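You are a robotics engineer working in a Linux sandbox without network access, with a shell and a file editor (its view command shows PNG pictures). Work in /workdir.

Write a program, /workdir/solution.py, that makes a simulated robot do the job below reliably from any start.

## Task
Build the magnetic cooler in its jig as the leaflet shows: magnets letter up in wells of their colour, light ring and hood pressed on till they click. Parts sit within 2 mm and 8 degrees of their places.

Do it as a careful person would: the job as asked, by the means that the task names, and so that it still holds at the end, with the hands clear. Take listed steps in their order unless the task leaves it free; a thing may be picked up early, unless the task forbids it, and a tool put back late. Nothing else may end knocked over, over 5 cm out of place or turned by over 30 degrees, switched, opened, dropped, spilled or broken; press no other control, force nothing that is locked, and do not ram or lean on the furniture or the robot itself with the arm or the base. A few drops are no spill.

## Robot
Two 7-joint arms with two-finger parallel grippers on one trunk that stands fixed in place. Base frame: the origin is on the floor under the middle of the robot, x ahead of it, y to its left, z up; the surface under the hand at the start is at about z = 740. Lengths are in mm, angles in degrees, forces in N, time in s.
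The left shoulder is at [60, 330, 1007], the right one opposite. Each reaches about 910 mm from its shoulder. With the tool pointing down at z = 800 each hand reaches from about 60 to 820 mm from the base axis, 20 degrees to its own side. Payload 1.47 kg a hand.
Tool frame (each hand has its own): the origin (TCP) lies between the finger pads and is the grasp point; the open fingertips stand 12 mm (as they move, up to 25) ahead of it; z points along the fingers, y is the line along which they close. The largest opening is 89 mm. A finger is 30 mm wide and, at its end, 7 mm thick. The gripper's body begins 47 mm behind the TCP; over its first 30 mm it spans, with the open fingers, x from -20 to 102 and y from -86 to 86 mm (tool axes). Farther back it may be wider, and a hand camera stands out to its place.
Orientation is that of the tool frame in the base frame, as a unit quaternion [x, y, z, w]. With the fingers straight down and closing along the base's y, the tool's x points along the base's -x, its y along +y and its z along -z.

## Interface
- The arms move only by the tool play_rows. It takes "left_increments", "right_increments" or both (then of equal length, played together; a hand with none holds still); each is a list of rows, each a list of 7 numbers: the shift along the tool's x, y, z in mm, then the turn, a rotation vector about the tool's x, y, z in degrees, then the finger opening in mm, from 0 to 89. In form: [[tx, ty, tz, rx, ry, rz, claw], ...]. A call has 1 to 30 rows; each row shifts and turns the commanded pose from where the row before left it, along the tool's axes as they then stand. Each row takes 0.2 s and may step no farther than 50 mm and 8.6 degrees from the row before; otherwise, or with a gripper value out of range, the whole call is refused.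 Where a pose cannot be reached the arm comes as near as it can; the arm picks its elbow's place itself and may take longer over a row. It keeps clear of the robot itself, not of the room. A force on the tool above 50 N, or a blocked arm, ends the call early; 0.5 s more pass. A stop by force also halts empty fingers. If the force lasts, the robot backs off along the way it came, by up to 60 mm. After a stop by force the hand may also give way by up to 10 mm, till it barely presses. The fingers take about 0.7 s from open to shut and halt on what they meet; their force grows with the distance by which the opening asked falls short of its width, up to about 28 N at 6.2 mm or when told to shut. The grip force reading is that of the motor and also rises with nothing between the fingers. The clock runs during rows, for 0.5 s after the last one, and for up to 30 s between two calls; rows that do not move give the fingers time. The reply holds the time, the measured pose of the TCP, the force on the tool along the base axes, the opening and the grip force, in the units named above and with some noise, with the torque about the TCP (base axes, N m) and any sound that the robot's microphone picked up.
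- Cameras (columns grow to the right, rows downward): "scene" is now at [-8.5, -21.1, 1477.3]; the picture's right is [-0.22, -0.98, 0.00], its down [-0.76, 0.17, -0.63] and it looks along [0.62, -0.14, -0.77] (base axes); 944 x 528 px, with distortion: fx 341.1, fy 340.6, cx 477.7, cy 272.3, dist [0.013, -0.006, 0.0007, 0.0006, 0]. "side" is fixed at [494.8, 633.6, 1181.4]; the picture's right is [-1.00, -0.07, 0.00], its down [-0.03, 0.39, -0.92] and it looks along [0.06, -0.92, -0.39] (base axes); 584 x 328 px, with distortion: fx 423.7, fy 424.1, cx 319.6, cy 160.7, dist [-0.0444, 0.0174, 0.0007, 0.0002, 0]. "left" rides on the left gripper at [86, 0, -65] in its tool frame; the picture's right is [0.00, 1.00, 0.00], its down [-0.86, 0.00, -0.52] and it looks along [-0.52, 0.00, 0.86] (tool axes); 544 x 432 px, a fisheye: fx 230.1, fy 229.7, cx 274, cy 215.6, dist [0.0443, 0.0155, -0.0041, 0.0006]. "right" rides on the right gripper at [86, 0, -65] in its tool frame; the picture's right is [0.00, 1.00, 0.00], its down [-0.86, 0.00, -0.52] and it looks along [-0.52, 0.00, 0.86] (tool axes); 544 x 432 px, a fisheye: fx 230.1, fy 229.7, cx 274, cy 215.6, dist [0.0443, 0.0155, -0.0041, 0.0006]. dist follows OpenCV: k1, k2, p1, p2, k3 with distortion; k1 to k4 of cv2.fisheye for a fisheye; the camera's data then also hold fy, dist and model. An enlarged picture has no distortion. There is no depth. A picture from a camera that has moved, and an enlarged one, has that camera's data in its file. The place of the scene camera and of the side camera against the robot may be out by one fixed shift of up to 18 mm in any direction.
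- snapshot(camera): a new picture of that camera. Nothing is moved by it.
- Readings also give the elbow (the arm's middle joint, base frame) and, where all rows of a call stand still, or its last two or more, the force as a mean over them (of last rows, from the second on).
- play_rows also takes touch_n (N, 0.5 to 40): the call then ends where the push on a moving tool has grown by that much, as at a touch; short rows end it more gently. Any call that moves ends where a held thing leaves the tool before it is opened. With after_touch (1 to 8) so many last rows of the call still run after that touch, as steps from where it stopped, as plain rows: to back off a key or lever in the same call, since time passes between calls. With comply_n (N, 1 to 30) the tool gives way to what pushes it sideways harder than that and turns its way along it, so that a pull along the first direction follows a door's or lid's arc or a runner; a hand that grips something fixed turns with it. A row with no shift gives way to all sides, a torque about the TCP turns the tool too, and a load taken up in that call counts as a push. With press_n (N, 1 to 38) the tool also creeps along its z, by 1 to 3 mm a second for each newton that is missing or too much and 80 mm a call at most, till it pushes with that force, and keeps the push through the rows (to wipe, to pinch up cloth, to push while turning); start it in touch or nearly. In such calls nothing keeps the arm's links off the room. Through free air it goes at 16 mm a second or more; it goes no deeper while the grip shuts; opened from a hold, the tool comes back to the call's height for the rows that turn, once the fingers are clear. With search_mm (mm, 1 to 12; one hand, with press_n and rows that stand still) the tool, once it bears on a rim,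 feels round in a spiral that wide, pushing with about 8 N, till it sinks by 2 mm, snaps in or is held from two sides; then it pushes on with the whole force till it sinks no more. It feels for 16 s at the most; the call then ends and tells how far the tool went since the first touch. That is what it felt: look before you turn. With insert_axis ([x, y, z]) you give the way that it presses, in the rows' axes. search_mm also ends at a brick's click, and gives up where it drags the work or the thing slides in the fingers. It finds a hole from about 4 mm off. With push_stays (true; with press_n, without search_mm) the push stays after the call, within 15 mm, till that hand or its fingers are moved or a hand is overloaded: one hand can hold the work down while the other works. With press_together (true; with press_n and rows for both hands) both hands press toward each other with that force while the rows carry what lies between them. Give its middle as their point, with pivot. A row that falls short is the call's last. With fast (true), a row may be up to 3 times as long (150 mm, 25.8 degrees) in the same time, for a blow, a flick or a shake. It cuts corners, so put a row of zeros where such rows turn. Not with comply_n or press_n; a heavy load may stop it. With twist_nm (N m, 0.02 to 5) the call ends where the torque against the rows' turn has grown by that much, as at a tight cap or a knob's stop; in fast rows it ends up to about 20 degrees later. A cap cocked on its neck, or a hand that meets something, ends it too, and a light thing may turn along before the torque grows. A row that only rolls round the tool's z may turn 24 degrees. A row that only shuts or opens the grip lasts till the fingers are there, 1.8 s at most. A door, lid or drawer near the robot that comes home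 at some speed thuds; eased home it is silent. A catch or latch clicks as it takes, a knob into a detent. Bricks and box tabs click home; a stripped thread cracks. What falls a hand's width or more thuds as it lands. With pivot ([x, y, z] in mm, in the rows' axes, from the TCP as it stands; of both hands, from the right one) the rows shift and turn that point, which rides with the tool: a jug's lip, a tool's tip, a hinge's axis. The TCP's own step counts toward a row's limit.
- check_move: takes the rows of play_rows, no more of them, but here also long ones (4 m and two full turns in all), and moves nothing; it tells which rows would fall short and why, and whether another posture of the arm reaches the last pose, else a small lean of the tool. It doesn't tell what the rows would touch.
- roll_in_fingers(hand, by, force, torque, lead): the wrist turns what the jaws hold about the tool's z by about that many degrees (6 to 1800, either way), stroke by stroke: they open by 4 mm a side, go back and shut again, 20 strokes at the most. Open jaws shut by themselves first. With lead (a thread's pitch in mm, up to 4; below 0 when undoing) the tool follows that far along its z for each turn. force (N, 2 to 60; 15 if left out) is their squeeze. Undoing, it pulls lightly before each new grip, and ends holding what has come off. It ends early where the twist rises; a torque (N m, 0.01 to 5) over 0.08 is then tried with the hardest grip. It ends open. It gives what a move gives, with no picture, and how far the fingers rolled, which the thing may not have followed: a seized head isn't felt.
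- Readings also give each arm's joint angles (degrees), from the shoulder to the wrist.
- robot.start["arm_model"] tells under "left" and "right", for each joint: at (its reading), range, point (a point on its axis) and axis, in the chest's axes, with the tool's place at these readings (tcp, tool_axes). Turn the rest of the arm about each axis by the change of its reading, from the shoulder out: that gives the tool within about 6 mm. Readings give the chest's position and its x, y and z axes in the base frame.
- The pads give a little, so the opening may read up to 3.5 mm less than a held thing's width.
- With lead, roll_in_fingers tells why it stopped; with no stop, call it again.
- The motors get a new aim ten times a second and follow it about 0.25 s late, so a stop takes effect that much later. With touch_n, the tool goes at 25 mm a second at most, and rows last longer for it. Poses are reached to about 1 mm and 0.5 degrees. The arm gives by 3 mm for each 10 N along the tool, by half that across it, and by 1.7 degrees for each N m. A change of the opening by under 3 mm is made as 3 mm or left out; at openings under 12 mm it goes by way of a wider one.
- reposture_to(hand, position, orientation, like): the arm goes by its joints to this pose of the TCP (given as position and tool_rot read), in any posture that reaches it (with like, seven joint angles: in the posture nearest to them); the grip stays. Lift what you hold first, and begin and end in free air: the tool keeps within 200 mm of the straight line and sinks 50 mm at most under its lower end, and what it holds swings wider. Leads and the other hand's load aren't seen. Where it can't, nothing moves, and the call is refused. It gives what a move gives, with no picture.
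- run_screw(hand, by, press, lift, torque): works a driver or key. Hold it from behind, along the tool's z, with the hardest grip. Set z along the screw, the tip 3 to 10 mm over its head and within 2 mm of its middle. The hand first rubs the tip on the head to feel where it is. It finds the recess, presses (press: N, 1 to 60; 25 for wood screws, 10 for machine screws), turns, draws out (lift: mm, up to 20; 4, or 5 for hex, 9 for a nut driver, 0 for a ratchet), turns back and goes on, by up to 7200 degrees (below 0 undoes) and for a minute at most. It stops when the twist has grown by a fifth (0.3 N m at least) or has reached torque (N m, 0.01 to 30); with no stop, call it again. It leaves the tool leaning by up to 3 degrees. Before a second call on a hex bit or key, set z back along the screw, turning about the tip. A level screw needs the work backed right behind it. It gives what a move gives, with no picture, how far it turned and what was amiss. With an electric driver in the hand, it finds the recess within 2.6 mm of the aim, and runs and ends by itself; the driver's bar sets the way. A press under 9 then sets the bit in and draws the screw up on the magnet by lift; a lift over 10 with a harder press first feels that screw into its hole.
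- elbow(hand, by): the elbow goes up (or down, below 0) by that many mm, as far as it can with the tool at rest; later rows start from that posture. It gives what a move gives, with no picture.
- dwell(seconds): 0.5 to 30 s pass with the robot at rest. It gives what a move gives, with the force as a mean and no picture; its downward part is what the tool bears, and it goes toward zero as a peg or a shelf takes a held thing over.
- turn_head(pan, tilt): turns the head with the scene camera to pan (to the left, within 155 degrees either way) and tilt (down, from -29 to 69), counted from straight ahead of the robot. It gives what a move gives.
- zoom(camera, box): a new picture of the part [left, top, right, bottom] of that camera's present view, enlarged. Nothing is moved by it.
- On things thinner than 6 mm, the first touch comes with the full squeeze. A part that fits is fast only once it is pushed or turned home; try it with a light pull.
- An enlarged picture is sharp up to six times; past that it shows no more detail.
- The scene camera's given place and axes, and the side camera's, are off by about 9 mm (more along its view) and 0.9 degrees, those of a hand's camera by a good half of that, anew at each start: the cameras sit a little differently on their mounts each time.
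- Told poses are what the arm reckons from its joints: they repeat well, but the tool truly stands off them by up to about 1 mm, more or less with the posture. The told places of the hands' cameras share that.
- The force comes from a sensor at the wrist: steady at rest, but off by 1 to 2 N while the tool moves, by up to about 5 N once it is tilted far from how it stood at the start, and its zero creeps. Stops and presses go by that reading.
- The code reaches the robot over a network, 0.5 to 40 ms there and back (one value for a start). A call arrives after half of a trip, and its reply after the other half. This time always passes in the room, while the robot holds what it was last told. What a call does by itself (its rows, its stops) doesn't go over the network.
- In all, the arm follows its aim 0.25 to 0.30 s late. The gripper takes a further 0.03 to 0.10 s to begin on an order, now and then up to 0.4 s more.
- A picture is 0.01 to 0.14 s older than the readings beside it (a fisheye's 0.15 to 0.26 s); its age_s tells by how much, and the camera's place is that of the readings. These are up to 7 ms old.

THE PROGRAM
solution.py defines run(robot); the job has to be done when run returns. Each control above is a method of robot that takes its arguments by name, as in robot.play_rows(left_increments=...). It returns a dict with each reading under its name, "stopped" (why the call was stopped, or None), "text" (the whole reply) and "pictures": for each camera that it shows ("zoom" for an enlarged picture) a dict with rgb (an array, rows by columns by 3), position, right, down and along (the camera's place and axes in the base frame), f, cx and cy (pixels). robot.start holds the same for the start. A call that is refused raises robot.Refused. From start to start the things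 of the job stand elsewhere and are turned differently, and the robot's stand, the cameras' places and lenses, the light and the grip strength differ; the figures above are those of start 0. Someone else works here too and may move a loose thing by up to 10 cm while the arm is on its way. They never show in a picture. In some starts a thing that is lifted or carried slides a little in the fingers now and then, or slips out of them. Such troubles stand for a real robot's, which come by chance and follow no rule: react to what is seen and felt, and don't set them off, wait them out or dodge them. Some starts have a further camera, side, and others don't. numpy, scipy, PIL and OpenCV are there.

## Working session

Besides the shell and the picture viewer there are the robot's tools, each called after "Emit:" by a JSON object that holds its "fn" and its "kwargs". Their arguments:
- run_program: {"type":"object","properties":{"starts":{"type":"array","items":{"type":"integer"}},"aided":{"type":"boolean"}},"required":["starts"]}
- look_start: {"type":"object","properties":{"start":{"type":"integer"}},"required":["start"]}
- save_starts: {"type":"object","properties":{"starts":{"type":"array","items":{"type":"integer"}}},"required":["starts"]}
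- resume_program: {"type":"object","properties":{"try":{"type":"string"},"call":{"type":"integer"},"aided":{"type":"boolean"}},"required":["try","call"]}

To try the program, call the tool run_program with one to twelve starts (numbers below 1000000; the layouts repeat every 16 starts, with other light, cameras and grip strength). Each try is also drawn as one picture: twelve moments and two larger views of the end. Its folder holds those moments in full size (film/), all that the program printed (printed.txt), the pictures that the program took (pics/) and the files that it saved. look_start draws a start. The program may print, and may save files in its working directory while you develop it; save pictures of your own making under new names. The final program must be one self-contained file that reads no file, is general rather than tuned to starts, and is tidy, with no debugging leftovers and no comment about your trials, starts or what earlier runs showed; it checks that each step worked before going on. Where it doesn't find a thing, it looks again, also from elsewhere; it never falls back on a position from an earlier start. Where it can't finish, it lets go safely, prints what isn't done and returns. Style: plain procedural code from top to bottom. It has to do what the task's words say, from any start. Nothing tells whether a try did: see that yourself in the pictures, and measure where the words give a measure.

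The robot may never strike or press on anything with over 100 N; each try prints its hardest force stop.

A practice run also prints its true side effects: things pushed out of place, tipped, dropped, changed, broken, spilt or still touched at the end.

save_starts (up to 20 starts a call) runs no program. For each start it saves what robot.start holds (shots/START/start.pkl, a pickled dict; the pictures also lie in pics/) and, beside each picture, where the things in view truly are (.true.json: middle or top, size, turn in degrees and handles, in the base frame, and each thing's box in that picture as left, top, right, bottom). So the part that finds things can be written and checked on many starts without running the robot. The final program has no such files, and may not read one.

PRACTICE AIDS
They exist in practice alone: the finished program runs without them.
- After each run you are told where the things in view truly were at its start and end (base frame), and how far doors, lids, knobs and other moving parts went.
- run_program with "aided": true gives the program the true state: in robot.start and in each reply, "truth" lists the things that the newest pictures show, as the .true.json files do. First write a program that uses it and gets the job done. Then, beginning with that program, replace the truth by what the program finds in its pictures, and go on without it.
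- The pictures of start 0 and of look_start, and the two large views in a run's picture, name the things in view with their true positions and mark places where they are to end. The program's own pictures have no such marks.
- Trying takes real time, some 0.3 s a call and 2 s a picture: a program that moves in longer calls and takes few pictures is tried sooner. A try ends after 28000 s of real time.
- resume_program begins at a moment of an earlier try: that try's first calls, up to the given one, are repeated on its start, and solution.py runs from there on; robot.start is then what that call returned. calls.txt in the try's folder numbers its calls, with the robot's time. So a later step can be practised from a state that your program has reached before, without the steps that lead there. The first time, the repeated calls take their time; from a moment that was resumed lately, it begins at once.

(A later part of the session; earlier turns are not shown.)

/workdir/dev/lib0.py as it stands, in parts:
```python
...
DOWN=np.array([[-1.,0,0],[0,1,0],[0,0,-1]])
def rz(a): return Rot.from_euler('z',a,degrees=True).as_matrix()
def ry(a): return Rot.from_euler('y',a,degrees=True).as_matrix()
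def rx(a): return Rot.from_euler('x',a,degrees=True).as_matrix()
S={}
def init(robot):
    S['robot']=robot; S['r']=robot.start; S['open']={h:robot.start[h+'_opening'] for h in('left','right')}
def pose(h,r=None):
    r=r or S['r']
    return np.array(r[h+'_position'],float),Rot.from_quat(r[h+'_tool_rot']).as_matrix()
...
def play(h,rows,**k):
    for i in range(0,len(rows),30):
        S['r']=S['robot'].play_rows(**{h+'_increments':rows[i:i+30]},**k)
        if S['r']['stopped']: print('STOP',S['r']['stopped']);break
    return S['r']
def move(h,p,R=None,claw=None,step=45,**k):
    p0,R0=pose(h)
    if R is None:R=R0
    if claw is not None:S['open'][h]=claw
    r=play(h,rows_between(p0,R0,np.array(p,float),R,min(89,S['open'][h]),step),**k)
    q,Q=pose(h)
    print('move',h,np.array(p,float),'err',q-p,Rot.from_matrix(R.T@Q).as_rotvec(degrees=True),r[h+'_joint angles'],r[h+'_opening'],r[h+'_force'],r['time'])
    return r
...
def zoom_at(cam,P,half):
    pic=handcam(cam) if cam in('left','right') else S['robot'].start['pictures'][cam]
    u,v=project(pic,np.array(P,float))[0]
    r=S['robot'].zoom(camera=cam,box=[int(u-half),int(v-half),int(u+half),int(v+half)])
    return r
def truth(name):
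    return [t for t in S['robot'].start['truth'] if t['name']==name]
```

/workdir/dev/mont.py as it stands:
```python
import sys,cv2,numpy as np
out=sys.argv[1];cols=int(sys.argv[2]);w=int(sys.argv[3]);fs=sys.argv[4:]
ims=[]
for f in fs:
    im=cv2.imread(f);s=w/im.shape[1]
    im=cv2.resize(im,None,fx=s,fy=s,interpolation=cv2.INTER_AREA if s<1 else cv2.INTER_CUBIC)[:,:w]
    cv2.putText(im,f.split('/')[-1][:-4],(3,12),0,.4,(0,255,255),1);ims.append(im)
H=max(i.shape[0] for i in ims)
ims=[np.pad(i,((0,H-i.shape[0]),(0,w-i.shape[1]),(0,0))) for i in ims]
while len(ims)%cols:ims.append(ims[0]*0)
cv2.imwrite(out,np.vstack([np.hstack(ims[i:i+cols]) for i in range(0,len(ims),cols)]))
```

View /tmp/a.png

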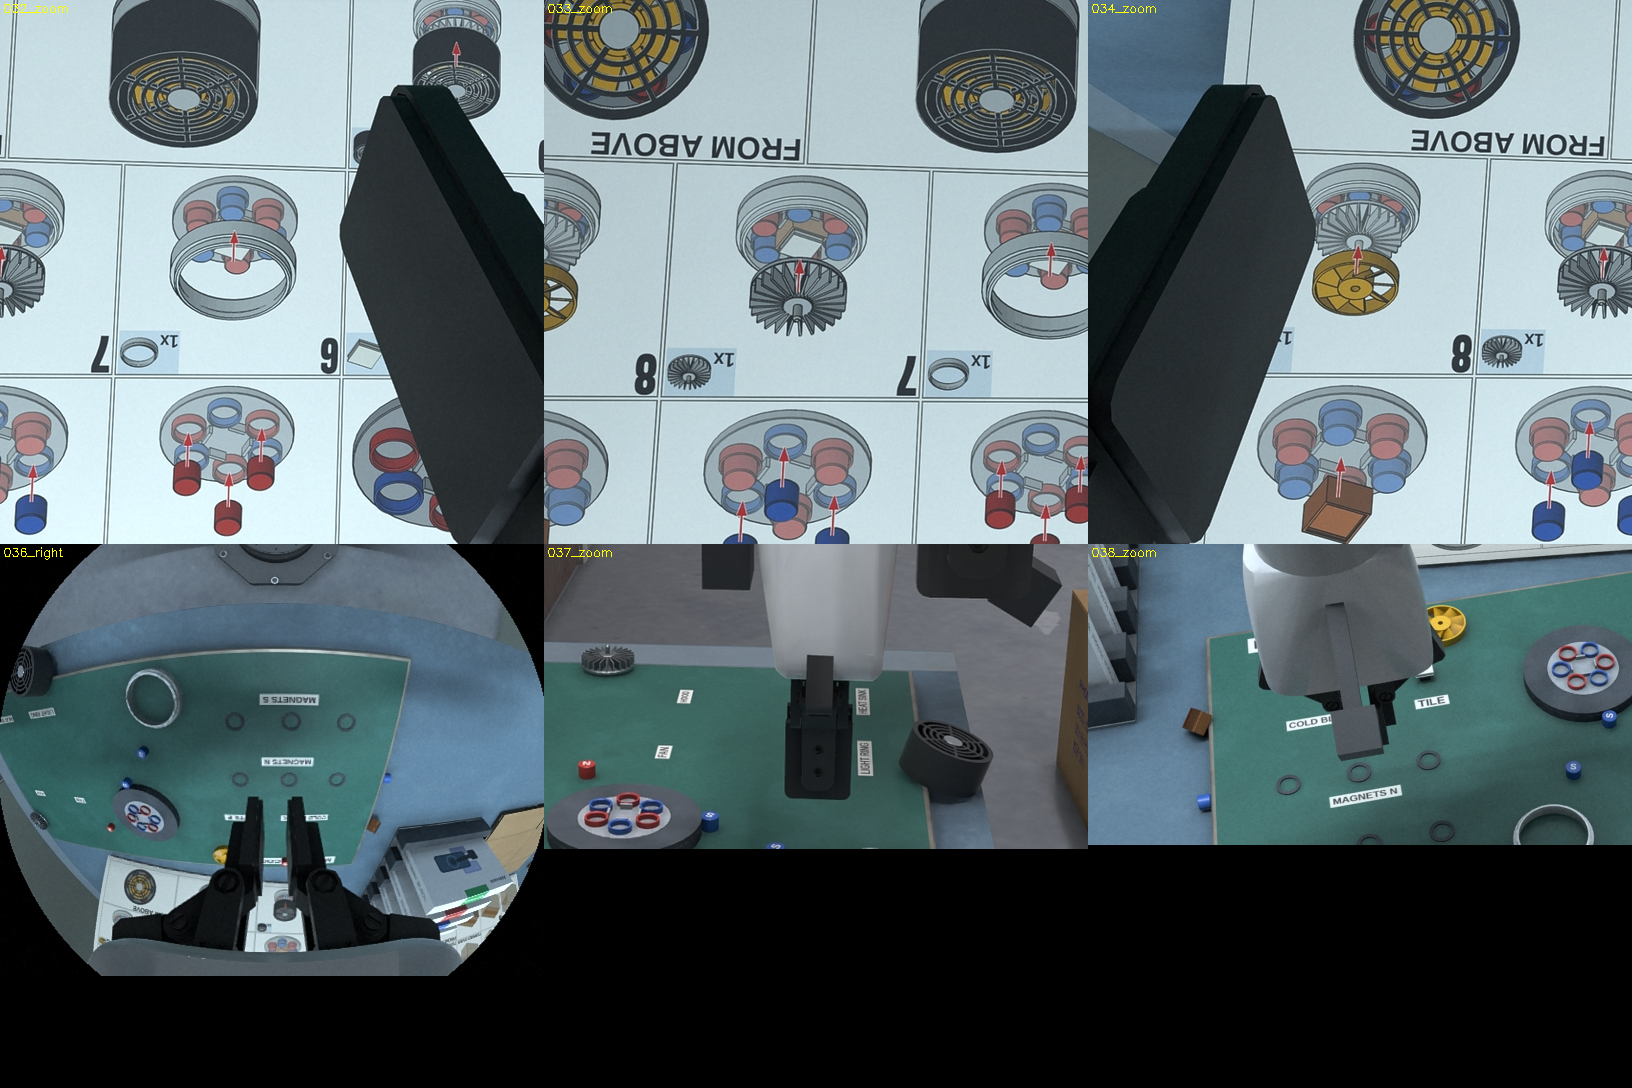

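```bash
cd /workdir; cat > dev/e2.py <<'E'
def run(robot):
    init(robot)
    h='right'
    t0=time.time()
    r=robot.reposture_to(hand=h,position=[500,-280,950],orientation=[0,1,0,0],like=[5,0,0,90,0,90,-170]);S['r']=r
    print(r['right_joint angles'],r['right_position'],r['time'],r['right_elbow'])
    move(h,[550,-300,850],DOWN)
    for i in range(4):
        r=play(h,[[0,0,0,0,0,0,88.8]]);print(r['right_position'],r['right_tool_rot'])
    for d in([.3,0,0],[.3,0,0],[.3,0,0],[-.3,0,0],[-.3,0,0],[-.3,0,0],[0,.3,0],[0,.3,0],[0,.3,0],[0,-.3,0],[0,-.3,0],[0,-.3,0],[0,0,.3],[0,0,.3],[0,0,.3],[0,0,5],[0,0,5],[0,0,5],[0,0,-5],[0,0,-5],[0,0,-5],[20,0,0],[-20,0,0],[0,20,0],[0,-20,0]):
        p0=pose(h)[0]
        r=play(h,[[*d,0,0,0,88.8]]);print(d,pose(h)[0]-p0,r['right_position'],r['right_tool_rot'])
    for c in(0,12,18,30,44,60,75,89):
        move(h,[550,-300,783],DOWN,claw=c)
        play(h,[[0,0,0,0,0,0,c]]*3)
        r=play(h,[[0,0,1,0,0,0,c]]*25,touch_n=2)
        print('touch',c,r['right_opening'],r['right_position'],r['right_force'],r['time'])
        r=play(h,[[0,0,0,0,0,0,c]]*2);print(r['right_position'],r['right_force'])
        for k in range(3):
            r=play(h,[[0,0,.5,0,0,0,c]]+[[0,0,0,0,0,0,c]]*2);print(r['right_position'],r['right_force'])
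        move(h,[550,-300,783],DOWN)
    for p in([600,-100,850],[680,0,850],[400,100,850],[330,-250,850],[600,-450,850],[600,-100,850]):
        move(h,p,DOWN)
    print(time.time()-t0)
E
cat dev/lib0.py dev/e2.py > solution.py
```

```text
(no output)
```

Emit:
{"fn": "run_program", "kwargs": {"starts": [0]}}

```text
start 0: the program ran to its end; ended at 119 s after 101 calls; force stops 0; side effects: none; picture: runs/004_start0/film.png
truly, at the start (base frame, mm): disc magnet middle [718.0, 15.0, 757.0], turned 57.0 degrees; disc magnet middle [571.0, -189.0, 757.0], turned -19.0 degrees; disc magnet middle [663.0, -263.0, 757.0], turned -176.0 degrees; disc magnet middle [568.0, 135.0, 746.0], turned 0.0 degrees; disc magnet middle [682.0, 45.0, 757.0], turned 138.0 degrees; disc magnet middle [526.0, -149.0, 757.0], turned -109.0 degrees; copper block middle [647.0, 138.0, 752.0], turned 143.0 degrees; cooling tile middle [655.0, -50.0, 762.0], turned -90.0 degrees; heat sink middle [680.0, -476.0, 762.0], turned -9.0 degrees; ring fan middle [722.0, -168.0, 756.0], turned 161.0 degrees; light ring middle [466.0, -120.0, 758.0], turned -14.0 degrees; grille hood middle [412.0, -288.0, 763.0], turned 150.0 degrees; green-sealed box middle [698.0, 285.0, 807.0], turned -90.0 degrees; cooler pallet middle [585.0, -180.0, 752.0], turned -90.0 degrees; cooler shell middle [625.0, -180.0, 764.0], turned -90.0 degrees; red-sealed box middle [756.0, 283.0, 807.0], turned -90.0 degrees
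truly, at the end (base frame, mm): disc magnet middle [718.0, 15.0, 757.0], turned 57.0 degrees; disc magnet middle [571.0, -189.0, 757.0], turned -19.0 degrees; disc magnet middle [663.0, -263.0, 757.0], turned -176.0 degrees; disc magnet middle [568.0, 135.0, 746.0], turned 0.0 degrees; disc magnet middle [682.0, 45.0, 757.0], turned 138.0 degrees; disc magnet middle [526.0, -149.0, 757.0], turned -109.0 degrees; copper block middle [647.0, 139.0, 752.0], turned 143.0 degrees; cooling tile middle [655.0, -50.0, 762.0], turned -90.0 degrees; heat sink middle [680.0, -476.0, 762.0], turned -9.0 degrees; ring fan middle [722.0, -168.0, 756.0], turned 161.0 degrees; light ring middle [466.0, -120.0, 758.0], turned -14.0 degrees; grille hood middle [412.0, -288.0, 763.0], turned 150.0 degrees; cooler shell middle [625.0, -180.0, 764.0], turned -90.0 degrees; cooler pallet middle [585.0, -180.0, 752.0], turned -90.0 degrees; cooler leaflet middle [890.0, -140.0, 873.0], turned -97.0 degrees; green-sealed box middle [698.0, 285.0, 807.0], turned -90.0 degrees
 0.2]
[550.0, -300.4, 773.5] [0.1, 0.1, 0.0]
[550.1, -300.3, 773.4] [-0.4, 0.3, 2.4]
[550.1, -300.3, 773.4] [-0.4, 0.4, 2.4]
move right [ 550. -300.  783.] err [-0.5  0.5 -1.6] [0.   0.11 0.34] [-2.3, 20.9, 5.9, 123.7, -3.6, 35.7, -173.6] 60.0 [-0.1, 0.1, -0.4] 82.4
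move right [ 550. -300.  783.] err [ 0.7 -0.7  0.8] [ 0.    0.11 -0.23] [-2.5, 20.8, 6.0, 123.4, -3.6, 36.1, -174.3] 74.8 [-0.2, 0.2, -0.2] 83.7
STOP stopped in row 16 (right hand): the force on the tool changed by as much as was asked; the commanded pose now lies on the row's line, as far along as the tool got
touch 75 74.8 [551.0, -300.8, 769.6] [0.0, 0.0, 0.2] 88.5
[551.1, -300.7, 769.6] [0.1, 0.1, 0.0]
[550.8, -300.7, 769.5] [1.3, -0.3, 1.7]
[550.7, -300.6, 769.5] [0.4, -0.2, 3.1]
[550.7, -300.6, 769.5] [0.4, -0.2, 3.0]
move right [ 550. -300.  783.] err [-0.8  0.2 -1.2] [ 0.    0.11 -0.34] [-2.7, 20.9, 6.3, 123.8, -3.8, 35.7, -174.0] 74.8 [0.0, 0.1, -0.3] 93.6
move right [ 550. -300.  783.] err [ 0.6 -0.3 -0.3] [0.   0.11 0.23] [-2.7, 20.9, 6.2, 123.4, -3.8, 36.0, -173.6] 88.8 [-0.1, 0.1, -0.2] 94.3
STOP stopped in row 20 (right hand): the force on the tool changed by as much as was asked; the commanded pose now lies on the row's line, as far along as the tool got
touch 89 88.8 [550.3, -300.1, 764.5] [0.2, -0.1, 0.2] 100.1
[550.3, -300.1, 764.5] [0.0, -0.1, 0.0]
[550.4, -300.1, 764.5] [0.0, 0.0, 0.1]
[550.4, -300.1, 764.5] [-0.6, -0.1, 2.5]
[550.4, -300.1, 764.5] [-0.5, -0.1, 2.4]
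move right [ 550. -300.  783.] err [ 0.3  0.3 -1.5] [0.   0.11 0.23] [-2.9, 21.0, 6.5, 123.5, -4.0, 35.7, -173.4] 88.8 [-0.3, 0.0, -0.1] 105.3
move right [ 600. -100.  850.] err [-0.2  0.2 -0.6] [0.23 0.23 0.  ] [12.8, 30.0, 12.3, 96.7, -7.6, 54.4, -152.1] 88.8 [0.5, 0.6, -0.6] 106.9
move right [680.   0. 850.] err [0.  0.1 2.9] [-0.34 -0.34 -0.23] [22.5, 57.5, 11.9, 49.5, -10.3, 73.4, -148.3] 88.8 [-0.2, 0.0, -0.1] 108.8
move right [400. 100. 850.] err [ 60.1 -21.7  -1.2] [0. 0. 0.] [31.8, 27.5, 15.8, 101.3, -9.1, 52.5, -128.4] 88.8 [-0.1, -0.1, -0.2] 111.3
move right [ 330. -250.  850.] err [-2.  -0.2  0.3] [-0.23 -0.11  0.  ] [16.0, -27.7, 0.5, 163.9, 0.7, 43.6, -164.0] 88.8 [-0.7, -0.5, -0.3] 113.5
move right [ 600. -450.  850.] err [1.1 0.6 0. ] [-0.11  0.23  0.  ] [119.4, -38.5, -122.3, 103.7, -37.6, 59.6, -168.2] 88.8 [0.0, 0.2, 0.0] 116.0
move right [ 600. -100.  850.] err [ 0.5 -1.1 -1.2] [ 0.23 -0.34  0.11] [160.1, -43.6, -124.7, 95.1, -39.9, 62.8, -132.7] 88.8 [-0.1, 0.2, 0.0] 119.0
108.98578119277954
```

```bash
cd /workdir; cat runs/004_start0/printed.txt | cut -c 1-170
```

```text
[38.3, -4.4, -31.2, 124.0, -2.5, 59.9, -171.5] [500.3, -279.9, 949.8] 1.6 [94.0, -337.0, 1302.9]
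move right [ 550. -300.  850.] err [-0.1 -0.1  0.4] [0.   0.11 0.11] [-1.0, 12.8, 4.6, 121.6, -1.5, 45.7, -175.4] 88.8 [0.1, 0.1, -0.1] 3.2
[549.8, -300.1, 850.3] [0.001, 1.0, -0.001, 0.0]
[549.8, -300.1, 850.4] [0.001, 1.0, -0.001, 0.0]
[549.8, -300.1, 850.4] [0.001, 1.0, -0.001, 0.0]
[549.8, -300.1, 850.4] [0.001, 1.0, -0.001, 0.0]
[0.3, 0, 0] [0. 0. 0.] [549.8, -300.1, 850.4] [0.001, 1.0, -0.001, 0.0]
[0.3, 0, 0] [0. 0. 0.] [549.8, -300.1, 850.4] [0.001, 1.0, -0.001, 0.0]
[0.3, 0, 0] [-0.9  0.2 -0.2] [548.9, -299.9, 850.2] [0.0, 1.0, -0.001, 0.0]
[-0.3, 0, 0] [ 1.1 -0.3  0.2] [550.0, -300.2, 850.4] [0.001, 1.0, -0.001, 0.0]
[-0.3, 0, 0] [-0.1  0.1 -0.1] [549.9, -300.1, 850.3] [0.001, 1.0, -0.001, 0.0]
[-0.3, 0, 0] [ 0.1 -0.1  0.1] [550.0, -300.2, 850.4] [0.001, 1.0, -0.001, 0.0]
[0, 0.3, 0] [0.  0.1 0. ] [550.0, -300.1, 850.4] [0.001, 1.0, -0.001, 0.0]
[0, 0.3, 0] [ 0.   1.  -0.1] [550.0, -299.1, 850.3] [0.0, 1.0, -0.001, 0.0]
[0, 0.3, 0] [ 0.1 -0.1 -0.1] [550.1, -299.2, 850.2] [0.001, 1.0, -0.001, 0.0]
[0, -0.3, 0] [0. 0. 0.] [550.1, -299.2, 850.2] [0.001, 1.0, -0.001, 0.0]
[0, -0.3, 0] [0.  0.  0.1] [550.1, -299.2, 850.3] [0.001, 1.0, -0.001, 0.0]
[0, -0.3, 0] [-0.2 -1.   0. ] [549.9, -300.2, 850.3] [0.001, 1.0, -0.001, 0.0]
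[0, 0, 0.3] [0.  0.1 0.1] [549.9, -300.1, 850.4] [0.001, 1.0, -0.001, 0.0]
[0, 0, 0.3] [ 0.   0.  -0.1] [549.9, -300.1, 850.3] [0.001, 1.0, -0.001, 0.0]
[0, 0, 0.3] [-0.2 -0.2 -1. ] [549.7, -300.3, 849.3] [0.001, 1.0, -0.001, 0.0]
[0, 0, 5] [ 0.5  0.1 -4.8] [550.2, -300.2, 844.5] [0.0, 1.0, -0.001, 0.001]
[0, 0, 5] [-0.1  0.  -5.4] [550.1, -300.2, 839.1] [0.001, 1.0, -0.001, 0.0]
[0, 0, 5] [ 0.4  0.2 -4.9] [550.5, -300.0, 834.2] [0.001, 1.0, -0.001, 0.0]
[0, 0, -5] [-0.3 -0.1  5.6] [550.2, -300.1, 839.8] [0.0, 1.0, 0.0, 0.001]
[0, 0, -5] [-0.2  0.4  5.2] [550.0, -299.7, 845.0] [0.0, 1.0, 0.0, 0.001]
[0, 0, -5] [-0.1 -0.2  4.9] [549.9, -299.9, 849.9] [0.001, 1.0, 0.0, 0.0]
[20, 0, 0] [-20.   -0.5  -0.1] [529.9, -300.4, 849.8] [0.0, 1.0, 0.0, 0.001]
[-20, 0, 0] [20.3 -0.3 -0.4] [550.2, -300.7, 849.4] [0.001, 1.0, -0.001, -0.001]
[0, 20, 0] [-0.2 20.2  0. ] [550.0, -280.5, 849.4] [0.001, 1.0, -0.001, 0.0]
[0, -20, 0] [  0.  -19.8  -0.3] [550.0, -300.3, 849.1] [0.0, 1.0, 0.0, 0.0]
move right [ 550. -300.  783.] err [ 0.2  0.1 -0.2] [ 0.11 -0.34  0.11] [-1.4, 20.6, 5.0, 124.0, -3.3, 35.2, -174.0] 0.0 [0.0, 0.1, -0.2] 25.8
STOP stopped in row 9 (right hand): the force on the tool changed by as much as was asked; the commanded pose now lies on the row's line, as far along as the tool got
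touch 0 0.0 [550.6, -299.7, 776.6] [0.1, 0.1, 0.2] 29.2
[550.7, -299.7, 776.6] [0.0, 0.1, 0.0]
[550.7, -299.7, 776.6] [0.1, 0.2, 0.0]
[550.8, -299.7, 776.6] [-0.7, 0.2, 2.6]
[550.8, -299.7, 776.6] [-0.7, 0.1, 2.6]
move right [ 550. -300.  783.] err [-0.5  0.3 -1.1] [ 0.    0.11 -0.23] [-1.6, 20.8, 5.2, 123.8, -3.2, 35.6, -174.4] 0.0 [-0.1, 0.3, -0.2] 34.4
move right [ 550. -300.  783.] err [ 0.2 -0.9 -0.1] [ 0.    0.11 -0.23] [-1.8, 20.7, 5.2, 123.6, -3.2, 35.8, -174.5] 12.0 [0.0, 0.3, -0.1] 35.6
STOP stopped in row 7 (right hand): the force on the tool changed by as much as was asked; the commanded pose now lies on the row's line, as far along as the tool got
touch 12 12.0 [550.0, -300.8, 777.4] [0.0, 0.2, 0.0] 38.7
[550.1, -300.7, 777.4] [0.0, 0.3, 0.0]
[550.1, -300.7, 777.4] [0.0, 0.2, 0.0]
[550.1, -300.7, 777.4] [-0.7, 0.1, 2.4]
[550.1, -300.7, 777.4] [-0.8, 0.0, 2.5]
move right [ 550. -300.  783.] err [ 0.3  0.3 -1.5] [0.   0.   0.23] [-1.7, 20.9, 5.2, 123.7, -3.2, 35.5, -173.9] 12.0 [0.2, 0.1, -0.2] 43.9
move right [ 550. -300.  783.] err [ 0.2 -0.5 -0.4] [0.   0.   0.23] [-1.8, 20.7, 5.2, 123.7, -3.2, 35.6, -174.0] 18.0 [0.0, 0.1, 0.0] 44.6
STOP stopped in row 8 (right hand): the force on the tool changed by as much as was asked; the commanded pose now lies on the row's line, as far along as the tool got
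touch 18 18.0 [549.9, -300.6, 777.5] [0.1, 0.1, 0.3] 47.8
[550.0, -300.5, 777.5] [0.1, 0.1, 0.2]
[550.0, -300.6, 777.5] [0.0, 0.3, 0.3]
[550.1, -300.5, 777.5] [-0.6, 0.1, 2.7]
[550.1, -300.5, 777.5] [-0.7, 0.1, 2.8]
move right [ 550. -300.  783.] err [-0.6  0.8 -1.5] [ 0.   -0.11 -0.23] [-1.9, 20.7, 5.5, 123.9, -3.4, 35.4, -174.2] 18.0 [-0.1, 0.1, 0.0] 53.0
move right [ 550. -300.  783.] err [ 0.2 -0.5 -0.3] [ 0.   -0.11 -0.23] [-2.0, 20.7, 5.5, 123.8, -3.3, 35.6, -174.4] 30.0 [0.1, 0.1, -0.1] 54.2
STOP stopped in row 8 (right hand): the force on the tool changed by as much as was asked; the commanded pose now lies on the row's line, as far along as the tool got
touch 30 30.0 [549.9, -300.3, 777.0] [-0.1, 0.2, 0.2] 57.5
[550.0, -300.2, 777.0] [-0.1, 0.0, 0.2]
[550.0, -300.2, 777.0] [0.0, 0.1, 0.2]
[550.0, -300.2, 777.0] [-0.9, 0.0, 2.5]
[550.0, -300.2, 777.0] [-0.8, 0.0, 2.4]
move right [ 550. -300.  783.] err [ 0.2 -0.2 -1.7] [ 0.   -0.11  0.34] [-2.0, 20.9, 5.5, 123.8, -3.4, 35.4, -173.9] 30.0 [0.0, 0.2, -0.1] 62.6
move right [ 550. -300.  783.] err [ 0.1 -0.4  0.8] [ 0.    0.   -0.23] [-2.1, 20.6, 5.6, 123.7, -3.4, 35.8, -174.4] 44.0 [0.0, 0.1, -0.2] 63.9
STOP stopped in row 9 (right hand): the force on the tool changed by as much as was asked; the commanded pose now lies on the row's line, as far along as the tool got
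touch 44 44.0 [549.4, -300.3, 776.0] [0.3, 0.1, 0.2] 67.4
[549.5, -300.3, 776.1] [0.2, 0.0, 0.0]
[549.5, -300.3, 776.1] [0.3, 0.1, 0.1]
[549.6, -300.3, 776.0] [-0.1, 0.1, 2.5]
[549.6, -300.3, 776.0] [0.1, 0.0, 2.5]
move right [ 550. -300.  783.] err [ 0.2  0.6 -1.8] [ 0.   -0.11  0.23] [-2.1, 20.9, 5.7, 123.7, -3.5, 35.4, -173.7] 44.0 [0.3, 0.1, 0.2] 72.5
move right [ 550. -300.  783.] err [0.2 0.1 0.5] [ 0.    0.23 -0.23] [-2.3, 20.8, 5.8, 123.5, -3.4, 36.1, -174.3] 60.0 [-0.1, 0.1, 0.0] 73.2
STOP stopped in row 12 (right hand): the force on the tool changed by as much as was asked; the commanded pose now lies on the row's line, as far along as the tool got
touch 60 60.0 [549.9, -300.3, 773.5] [-0.1, 0.3, 0.2] 77.3
[550.0, -300.4, 773.5] [0.0, 0.1, 0.2]
[550.0, -300.4, 773.5] [0.1, 0.1, 0.0]
[550.1, -300.3, 773.4] [-0.4, 0.3, 2.4]
[550.1, -300.3, 773.4] [-0.4, 0.4, 2.4]
move right [ 550. -300.  783.] err [-0.5  0.5 -1.6] [0.   0.11 0.34] [-2.3, 20.9, 5.9, 123.7, -3.6, 35.7, -173.6] 60.0 [-0.1, 0.1, -0.4] 82.4
move right [ 550. -300.  783.] err [ 0.7 -0.7  0.8] [ 0.    0.11 -0.23] [-2.5, 20.8, 6.0, 123.4, -3.6, 36.1, -174.3] 74.8 [-0.2, 0.2, -0.2] 83.7
STOP stopped in row 16 (right hand): the force on the tool changed by as much as was asked; the commanded pose now lies on the row's line, as far along as the tool got
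touch 75 74.8 [551.0, -300.8, 769.6] [0.0, 0.0, 0.2] 88.5
[551.1, -300.7, 769.6] [0.1, 0.1, 0.0]
[550.8, -300.7, 769.5] [1.3, -0.3, 1.7]
[550.7, -300.6, 769.5] [0.4, -0.2, 3.1]
[550.7, -300.6, 769.5] [0.4, -0.2, 3.0]
move right [ 550. -300.  783.] err [-0.8  0.2 -1.2] [ 0.    0.11 -0.34] [-2.7, 20.9, 6.3, 123.8, -3.8, 35.7, -174.0] 74.8 [0.0, 0.1, -0.3] 93.6
move right [ 550. -300.  783.] err [ 0.6 -0.3 -0.3] [0.   0.11 0.23] [-2.7, 20.9, 6.2, 123.4, -3.8, 36.0, -173.6] 88.8 [-0.1, 0.1, -0.2] 94.3
STOP stopped in row 20 (right hand): the force on the tool changed by as much as was asked; the commanded pose now lies on the row's line, as far along as the tool got
touch 89 88.8 [550.3, -300.1, 764.5] [0.2, -0.1, 0.2] 100.1
[550.3, -300.1, 764.5] [0.0, -0.1, 0.0]
[550.4, -300.1, 764.5] [0.0, 0.0, 0.1]
[550.4, -300.1, 764.5] [-0.6, -0.1, 2.5]
[550.4, -300.1, 764.5] [-0.5, -0.1, 2.4]
move right [ 550. -300.  783.] err [ 0.3  0.3 -1.5] [0.   0.11 0.23] [-2.9, 21.0, 6.5, 123.5, -4.0, 35.7, -173.4] 88.8 [-0.3, 0.0, -0.1] 105.3
move right [ 600. -100.  850.] err [-0.2  0.2 -0.6] [0.23 0.23 0.  ] [12.8, 30.0, 12.3, 96.7, -7.6, 54.4, -152.1] 88.8 [0.5, 0.6, -0.6] 106.9
move right [680.   0. 850.] err [0.  0.1 2.9] [-0.34 -0.34 -0.23] [22.5, 57.5, 11.9, 49.5, -10.3, 73.4, -148.3] 88.8 [-0.2, 0.0, -0.1] 108.8
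move right [400. 100. 850.] err [ 60.1 -21.7  -1.2] [0. 0. 0.] [31.8, 27.5, 15.8, 101.3, -9.1, 52.5, -128.4] 88.8 [-0.1, -0.1, -0.2] 111.3
move right [ 330. -250.  850.] err [-2.  -0.2  0.3] [-0.23 -0.11  0.  ] [16.0, -27.7, 0.5, 163.9, 0.7, 43.6, -164.0] 88.8 [-0.7, -0.5, -0.3] 113.5
move right [ 600. -450.  850.] err [1.1 0.6 0. ] [-0.11  0.23  0.  ] [119.4, -38.5, -122.3, 103.7, -37.6, 59.6, -168.2] 88.8 [0.0, 0.2, 0.0] 116.0
move right [ 600. -100.  850.] err [ 0.5 -1.1 -1.2] [ 0.23 -0.34  0.11] [160.1, -43.6, -124.7, 95.1, -39.9, 62.8, -132.7] 88.8 [-0.1, 0.2, 0.0] 119.0
108.98578119277954
```

```bash
cd /workdir; cat > dev/e3.py <<'E'
def tip(w): return 25.1-55+np.sqrt(55**2-(w/2-9)**2)
def run(robot):
    init(robot)
    h='right'
    t0=time.time()
    r=robot.reposture_to(hand='left',position=[400,400,1050],orientation=[0,1,0,0]);S['r']=r
    q=Rot.from_matrix(rz(-60)@DOWN).as_quat().tolist()
    r=robot.reposture_to(hand=h,position=[520,-200,950],orientation=q,like=[10,15,10,110,0,60,-100]);S['r']=r
    print(r['right_joint angles'],r['right_position'],r['time'],r['right_elbow'])
    move(h,[520,-200,850])
    print('FINE')
    p00,R0=pose(h)
    acc=np.zeros(3)
    for d in [[0,0,0]]*3+[[.15,0,0]]*4+[[0,.15,0]]*4+[[-.15,0,0]]*2+[[0,-.15,0]]*2+[[0,0,.15]]*2:
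        acc+=d
        r=play(h,[[d[0],d[1],-3+d[2],0,0,0,88.8],[0,0,3,0,0,0,88.8]]);print(acc,R0.T@(pose(h)[0]-p00)-acc,r['right_tool_rot'])
    print('CAL')
    P=np.array(truth('cooler shell')[0]['centre'])
    for yaw,tilt,off,d in[(-10,0,-20,50),(-70,0,-20,50),(-130,0,-20,50),(-190,0,-20,50),(-190,0,60,90),(-100,0,60,90),(-10,0,60,90),(-10,-25,-10,70),(-100,25,0,60),(-100,-20,30,90)]:
        R=rz(yaw)@DOWN@ry(tilt)
        move(h,P-R@[off,0,d],R)
        play(h,[[0,0,0,0,0,0,88.8]])
        zoom_at(h,P,62)
    move(h,P+[0,0,120],rz(-90)@DOWN)
    print('UNDER',time.time()-t0)
    for n,w,depth in[('heat sink',44,5),('light ring',60,2),('grille hood',60,12),('ring fan',44,2),('copper block',18,5)]:
        robot.snapshot(camera='scene')
        t=[t for t in robot.snapshot(camera='right')['truth']+robot.start['truth'] if t['name']==n][0]
        P=np.array(t['centre']);yaw=(t['yaw']%90)-90-(90 if t['yaw']%90>80 else 0)
        R=rz(yaw)@DOWN
        z=t['foot_top_z'][0]+depth+tip(w)
        move(h,[P[0],P[1],860],R,claw=w+14)
        zoom_at(h,P,50)
        move(h,[P[0],P[1],z],R,step=20)
        r=play(h,[[0,0,0,0,0,0,w-3]]);S['open'][h]=w-3;print(n,r['right_opening'],r['right_grip_force'],r['right_force'])
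        move(h,[P[0],P[1],900],R,step=20)
        zoom_at(h,pose(h)[0]-[0,0,25],75)
        A=np.array([480,-60,1000.])
        Q=rx(100)@DOWN@rz(90)
        move(h,A,Q)
        zoom_at('side',A+Q@[0,0,25],30)
        move(h,[P[0],P[1],900],R)
        move(h,[P[0],P[1],z+10],R)
        move(h,[P[0],P[1],z+.5],R)
        r=play(h,[[0,0,0,0,0,0,w+14]]);S['open'][h]=w+14
        move(h,[P[0],P[1],880],R)
    print(time.time()-t0)
E
cat dev/lib0.py dev/e3.py > solution.py
```

```text
(no output)
```

Emit:
{"fn": "run_program", "kwargs": {"starts": [14], "aided": true}}

```text
start 14: the program ran to its end; ended at 148 s after 126 calls; force stops 0; side effects: none; picture: runs/005_start14/film.png
truly, at the start (base frame, mm): disc magnet middle [298.0, 78.0, 745.0], turned -127.0 degrees; disc magnet middle [613.0, 130.0, 757.0], turned -79.0 degrees; disc magnet middle [340.0, 155.0, 757.0], turned 62.0 degrees; disc magnet middle [382.0, -156.0, 757.0], turned 144.0 degrees; disc magnet middle [359.0, 32.0, 757.0], turned -61.0 degrees; disc magnet middle [370.0, 223.0, 757.0], turned 62.0 degrees; copper block middle [438.0, -60.0, 758.0], turned 164.0 degrees; cooling tile middle [555.0, 50.0, 762.0], turned -90.0 degrees; heat sink middle [599.0, -325.0, 762.0], turned -145.0 degrees; ring fan middle [328.0, -268.0, 756.0], turned -32.0 degrees; light ring middle [501.0, -388.0, 758.0], turned 54.0 degrees; grille hood middle [591.0, -170.0, 766.0], turned -127.0 degrees; cooler shell middle [525.0, -80.0, 764.0], turned -90.0 degrees; cooler pallet middle [485.0, -80.0, 752.0], turned -90.0 degrees
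truly, at the end (base frame, mm): disc magnet middle [298.0, 78.0, 745.0], turned -127.0 degrees; disc magnet middle [613.0, 130.0, 757.0], turned -79.0 degrees; disc magnet middle [340.0, 155.0, 757.0], turned 62.0 degrees; disc magnet middle [382.0, -156.0, 757.0], turned 144.0 degrees; disc magnet middle [359.0, 32.0, 757.0], turned -61.0 degrees; disc magnet middle [370.0, 223.0, 757.0], turned 62.0 degrees; copper block middle [437.0, -60.0, 758.0], turned 164.0 degrees; cooling tile middle [555.0, 50.0, 762.0], turned -90.0 degrees; heat sink middle [599.0, -325.0, 762.0], turned -145.0 degrees; ring fan middle [329.0, -267.0, 756.0], turned -33.0 degrees; light ring middle [500.0, -387.0, 758.0], turned 53.0 degrees; grille hood middle [591.0, -170.0, 766.0], turned -127.0 degrees; cooler pallet middle [485.0, -80.0, 752.0], turned -90.0 degrees; cooler shell middle [525.0, -80.0, 764.0], turned -90.0 degrees; green-sealed box middle [598.0, 385.0, 807.0], turned -90.0 degrees; red-sealed box middle [656.0, 383.0, 807.0], turned -90.0 degrees
0, 104.4, -7.2, 54.7, -121.3] 74.0 [-0.1, -0.1, -0.1] 112.6
move right [ 328. -268.  860.] err [-0.1 -0.1 -0.1] [-0.13 -0.44  0.05] [1.8, -31.2, 12.4, 164.0, 8.5, 46.5, -141.2] 58.5 [-0.2, -0.6, 0.2] 114.6
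move right [ 328.   -268.    777.54] err [ 0.5   0.1  -0.54] [0.17 0.19 0.16] [1.2, -12.5, 13.8, 167.9, 7.1, 24.7, -139.8] 58.1 [0.0, -0.5, 0.2] 116.1
ring fan 44.0 18.7 [-0.1, -0.4, 0.1]
move right [ 328. -268.  900.] err [-0.3 -0.3  0.9] [ 0.03  0.11 -0.31] [2.0, -36.2, 10.9, 159.6, 7.7, 56.4, -141.8] 44.0 [0.0, -0.7, 0.2] 119.2
move right [ 480.  -60. 1000.] err [ 1.2 -0.5  0.2] [-0.09 -0.02 -0.24] [4.7, 16.9, -2.5, 131.5, 97.7, 97.9, -148.3] 44.0 [-0.3, -0.2, -0.1] 122.5
move right [ 328. -268.  900.] err [-0.6 -0.4 -0.2] [ 0.   0.  -0.2] [4.0, -36.1, 8.9, 160.0, 6.4, 55.9, -140.6] 44.0 [0.0, -0.5, -0.1] 125.9
move right [ 328.   -268.    787.54] err [-0.8  -0.5  -0.44] [-0.05  0.25 -0.2 ] [2.6, -15.6, 12.2, 168.0, 7.4, 27.5, -140.4] 44.0 [0.2, -1.0, 0.0] 127.0
move right [ 328.   -268.    778.04] err [0.6  0.5  0.86] [-0.06 -0.22  0.27] [2.3, -13.2, 12.7, 168.2, 6.8, 24.6, -139.2] 44.0 [0.0, -0.6, 0.3] 127.8
move right [ 328. -268.  880.] err [ 0.8  0.  -0.2] [-0.03 -0.11  0.05] [2.8, -33.6, 10.8, 161.9, 7.5, 51.4, -140.8] 58.1 [-0.1, -0.6, 0.3] 130.2
move right [438. -60. 860.] err [-0.5  0.4 -0.8] [ 0.13  0.1  -0.02] [11.8, 8.2, 24.2, 126.9, -4.7, 45.8, -124.8] 31.8 [-0.3, -0.4, 0.3] 132.2
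move right [438.  -60.  782.1] err [ 0.  -0.1 -0.2] [ 0.11 -0.02  0.1 ] [13.5, 18.3, 21.7, 129.5, -12.0, 34.1, -119.8] 31.8 [-0.3, -0.7, 0.4] 133.6
copper block 18.1 16.6 [-0.2, -0.7, 0.3]
move right [438. -60. 900.] err [ 0.2 -0.7  0.2] [0.13 0.1  0.1 ] [10.5, 4.0, 25.3, 124.2, -2.2, 52.3, -126.8] 18.1 [-0.6, -0.6, -0.2] 137.0
move right [ 480.  -60. 1000.] err [-0.2 -0.5  0.2] [0.28 0.27 0.08] [-15.5, 18.1, 18.8, 131.3, 94.2, 92.8, -148.6] 18.1 [-0.3, -0.2, 0.1] 140.7
move right [438. -60. 900.] err [ 0.5  0.7 -0.4] [ 0.11 -0.02 -0.13] [11.2, 4.2, 24.8, 124.1, -2.2, 52.2, -126.9] 18.1 [-0.3, -0.7, -0.2] 144.3
move right [438.  -60.  792.1] err [-0.3  0.3  0.7] [-0.23  0.03 -0.02] [12.9, 16.6, 22.5, 129.6, -10.8, 35.4, -120.7] 18.1 [0.1, -0.8, -0.2] 145.4
move right [438.  -60.  782.6] err [-0.5 -0.1 -0.1] [-0.23  0.03 -0.02] [13.3, 18.1, 22.0, 129.7, -11.8, 33.9, -119.9] 18.1 [-0.2, -0.6, -0.2] 146.2
move right [438. -60. 880.] err [-0.1 -0.3 -0.3] [-0.1   0.13  0.1 ] [10.4, 5.9, 25.5, 125.9, -3.2, 48.8, -126.1] 31.4 [-0.4, -0.8, 0.2] 148.3
107.11183214187622
```

```bash
cd /workdir; grep -v '^move' runs/005_start14/printed.txt | cut -c 1-170; ls runs/005_start14/pics/*zoom.png | xargs -n1 basename | tr '\n' ' '
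```

```text
[-11.2, 2.9, 27.4, 116.8, -1.3, 60.6, -103.1] [520.0, -199.7, 950.1] 7.6 [125.0, -318.0, 1297.0]
FINE
[0. 0. 0.] [-0.55  0.15  0.2 ] [0.501, 0.865, 0.002, -0.001]
[0. 0. 0.] [ 0.1  -0.17  0.2 ] [0.501, 0.865, 0.001, 0.0]
[0. 0. 0.] [0.04 0.14 0.2 ] [0.501, 0.865, 0.002, -0.001]
[0.15 0.   0.  ] [-0.01 -0.04  0.2 ] [0.501, 0.865, 0.002, -0.001]
[0.3 0.  0. ] [-0.15 -0.26 -0.  ] [0.501, 0.865, 0.002, -0.001]
[0.45 0.   0.  ] [-0.34 -0.4  -0.1 ] [0.501, 0.865, 0.001, 0.0]
[0.6 0.  0. ] [-0.54 -0.31 -0.1 ] [0.501, 0.865, 0.001, 0.0]
[0.6  0.15 0.  ] [-0.59 -0.37 -0.2 ] [0.501, 0.865, 0.002, -0.001]
[0.6 0.3 0. ] [-0.76 -0.62  0.8 ] [0.501, 0.865, 0.002, -0.001]
[0.6  0.45 0.  ] [-0.65 -0.36  0.4 ] [0.501, 0.865, 0.001, 0.0]
[0.6 0.6 0. ] [-0.69 -0.65  0.5 ] [0.501, 0.865, 0.002, -0.001]
[0.45 0.6  0.  ] [-0.56 -0.2   0.7 ] [0.501, 0.865, 0.002, -0.001]
[0.3 0.6 0. ] [-0.38 -0.07  0.5 ] [0.501, 0.865, 0.002, -0.001]
[0.3  0.45 0.  ] [-0.45 -0.19  0.3 ] [0.501, 0.865, 0.002, -0.001]
[0.3 0.3 0. ] [-0.71 -0.19 -0.1 ] [0.501, 0.865, 0.002, -0.001]
[0.3  0.3  0.15] [-0.15 -0.56  0.15] [0.501, 0.865, 0.002, -0.001]
[0.3 0.3 0.3] [-0.21 -0.25  0.1 ] [0.501, 0.865, 0.002, -0.001]
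CAL
UNDER 30.62090563774109
heat sink 44.0 18.2 [0.0, -0.4, -0.3]
light ring 59.9 18.4 [-0.2, -0.2, -0.1]
grille hood 59.9 18.0 [0.1, -0.6, 0.1]
ring fan 44.0 18.7 [-0.1, -0.4, 0.1]
copper block 18.1 16.6 [-0.2, -0.7, 0.3]
107.11183214187622
027_zoom.png 031_zoom.png 034_zoom.png 038_zoom.png 041_zoom.png 045_zoom.png 048_zoom.png 052_zoom.png 056_zoom.png 059_zoom.png 064_zoom.png 069_zoom.png 071_zoom.png 081_zoom.png 086_zoom.png 089_zoom.png 099_zoom.png 104_zoom.png 107_zoom.png 117_zoom.png 122_zoom.png 124_zoom.png 134_zoom.png 138_zoom.png 141_zoom.png 
```

```bash
cd /workdir; P=runs/005_start14/pics; python3 dev/mont.py /tmp/a.png 4 440 $P/{071,089,107,124,141,134,138,069,086,104,122,034}_zoom.png
```

```text
(no output)
```

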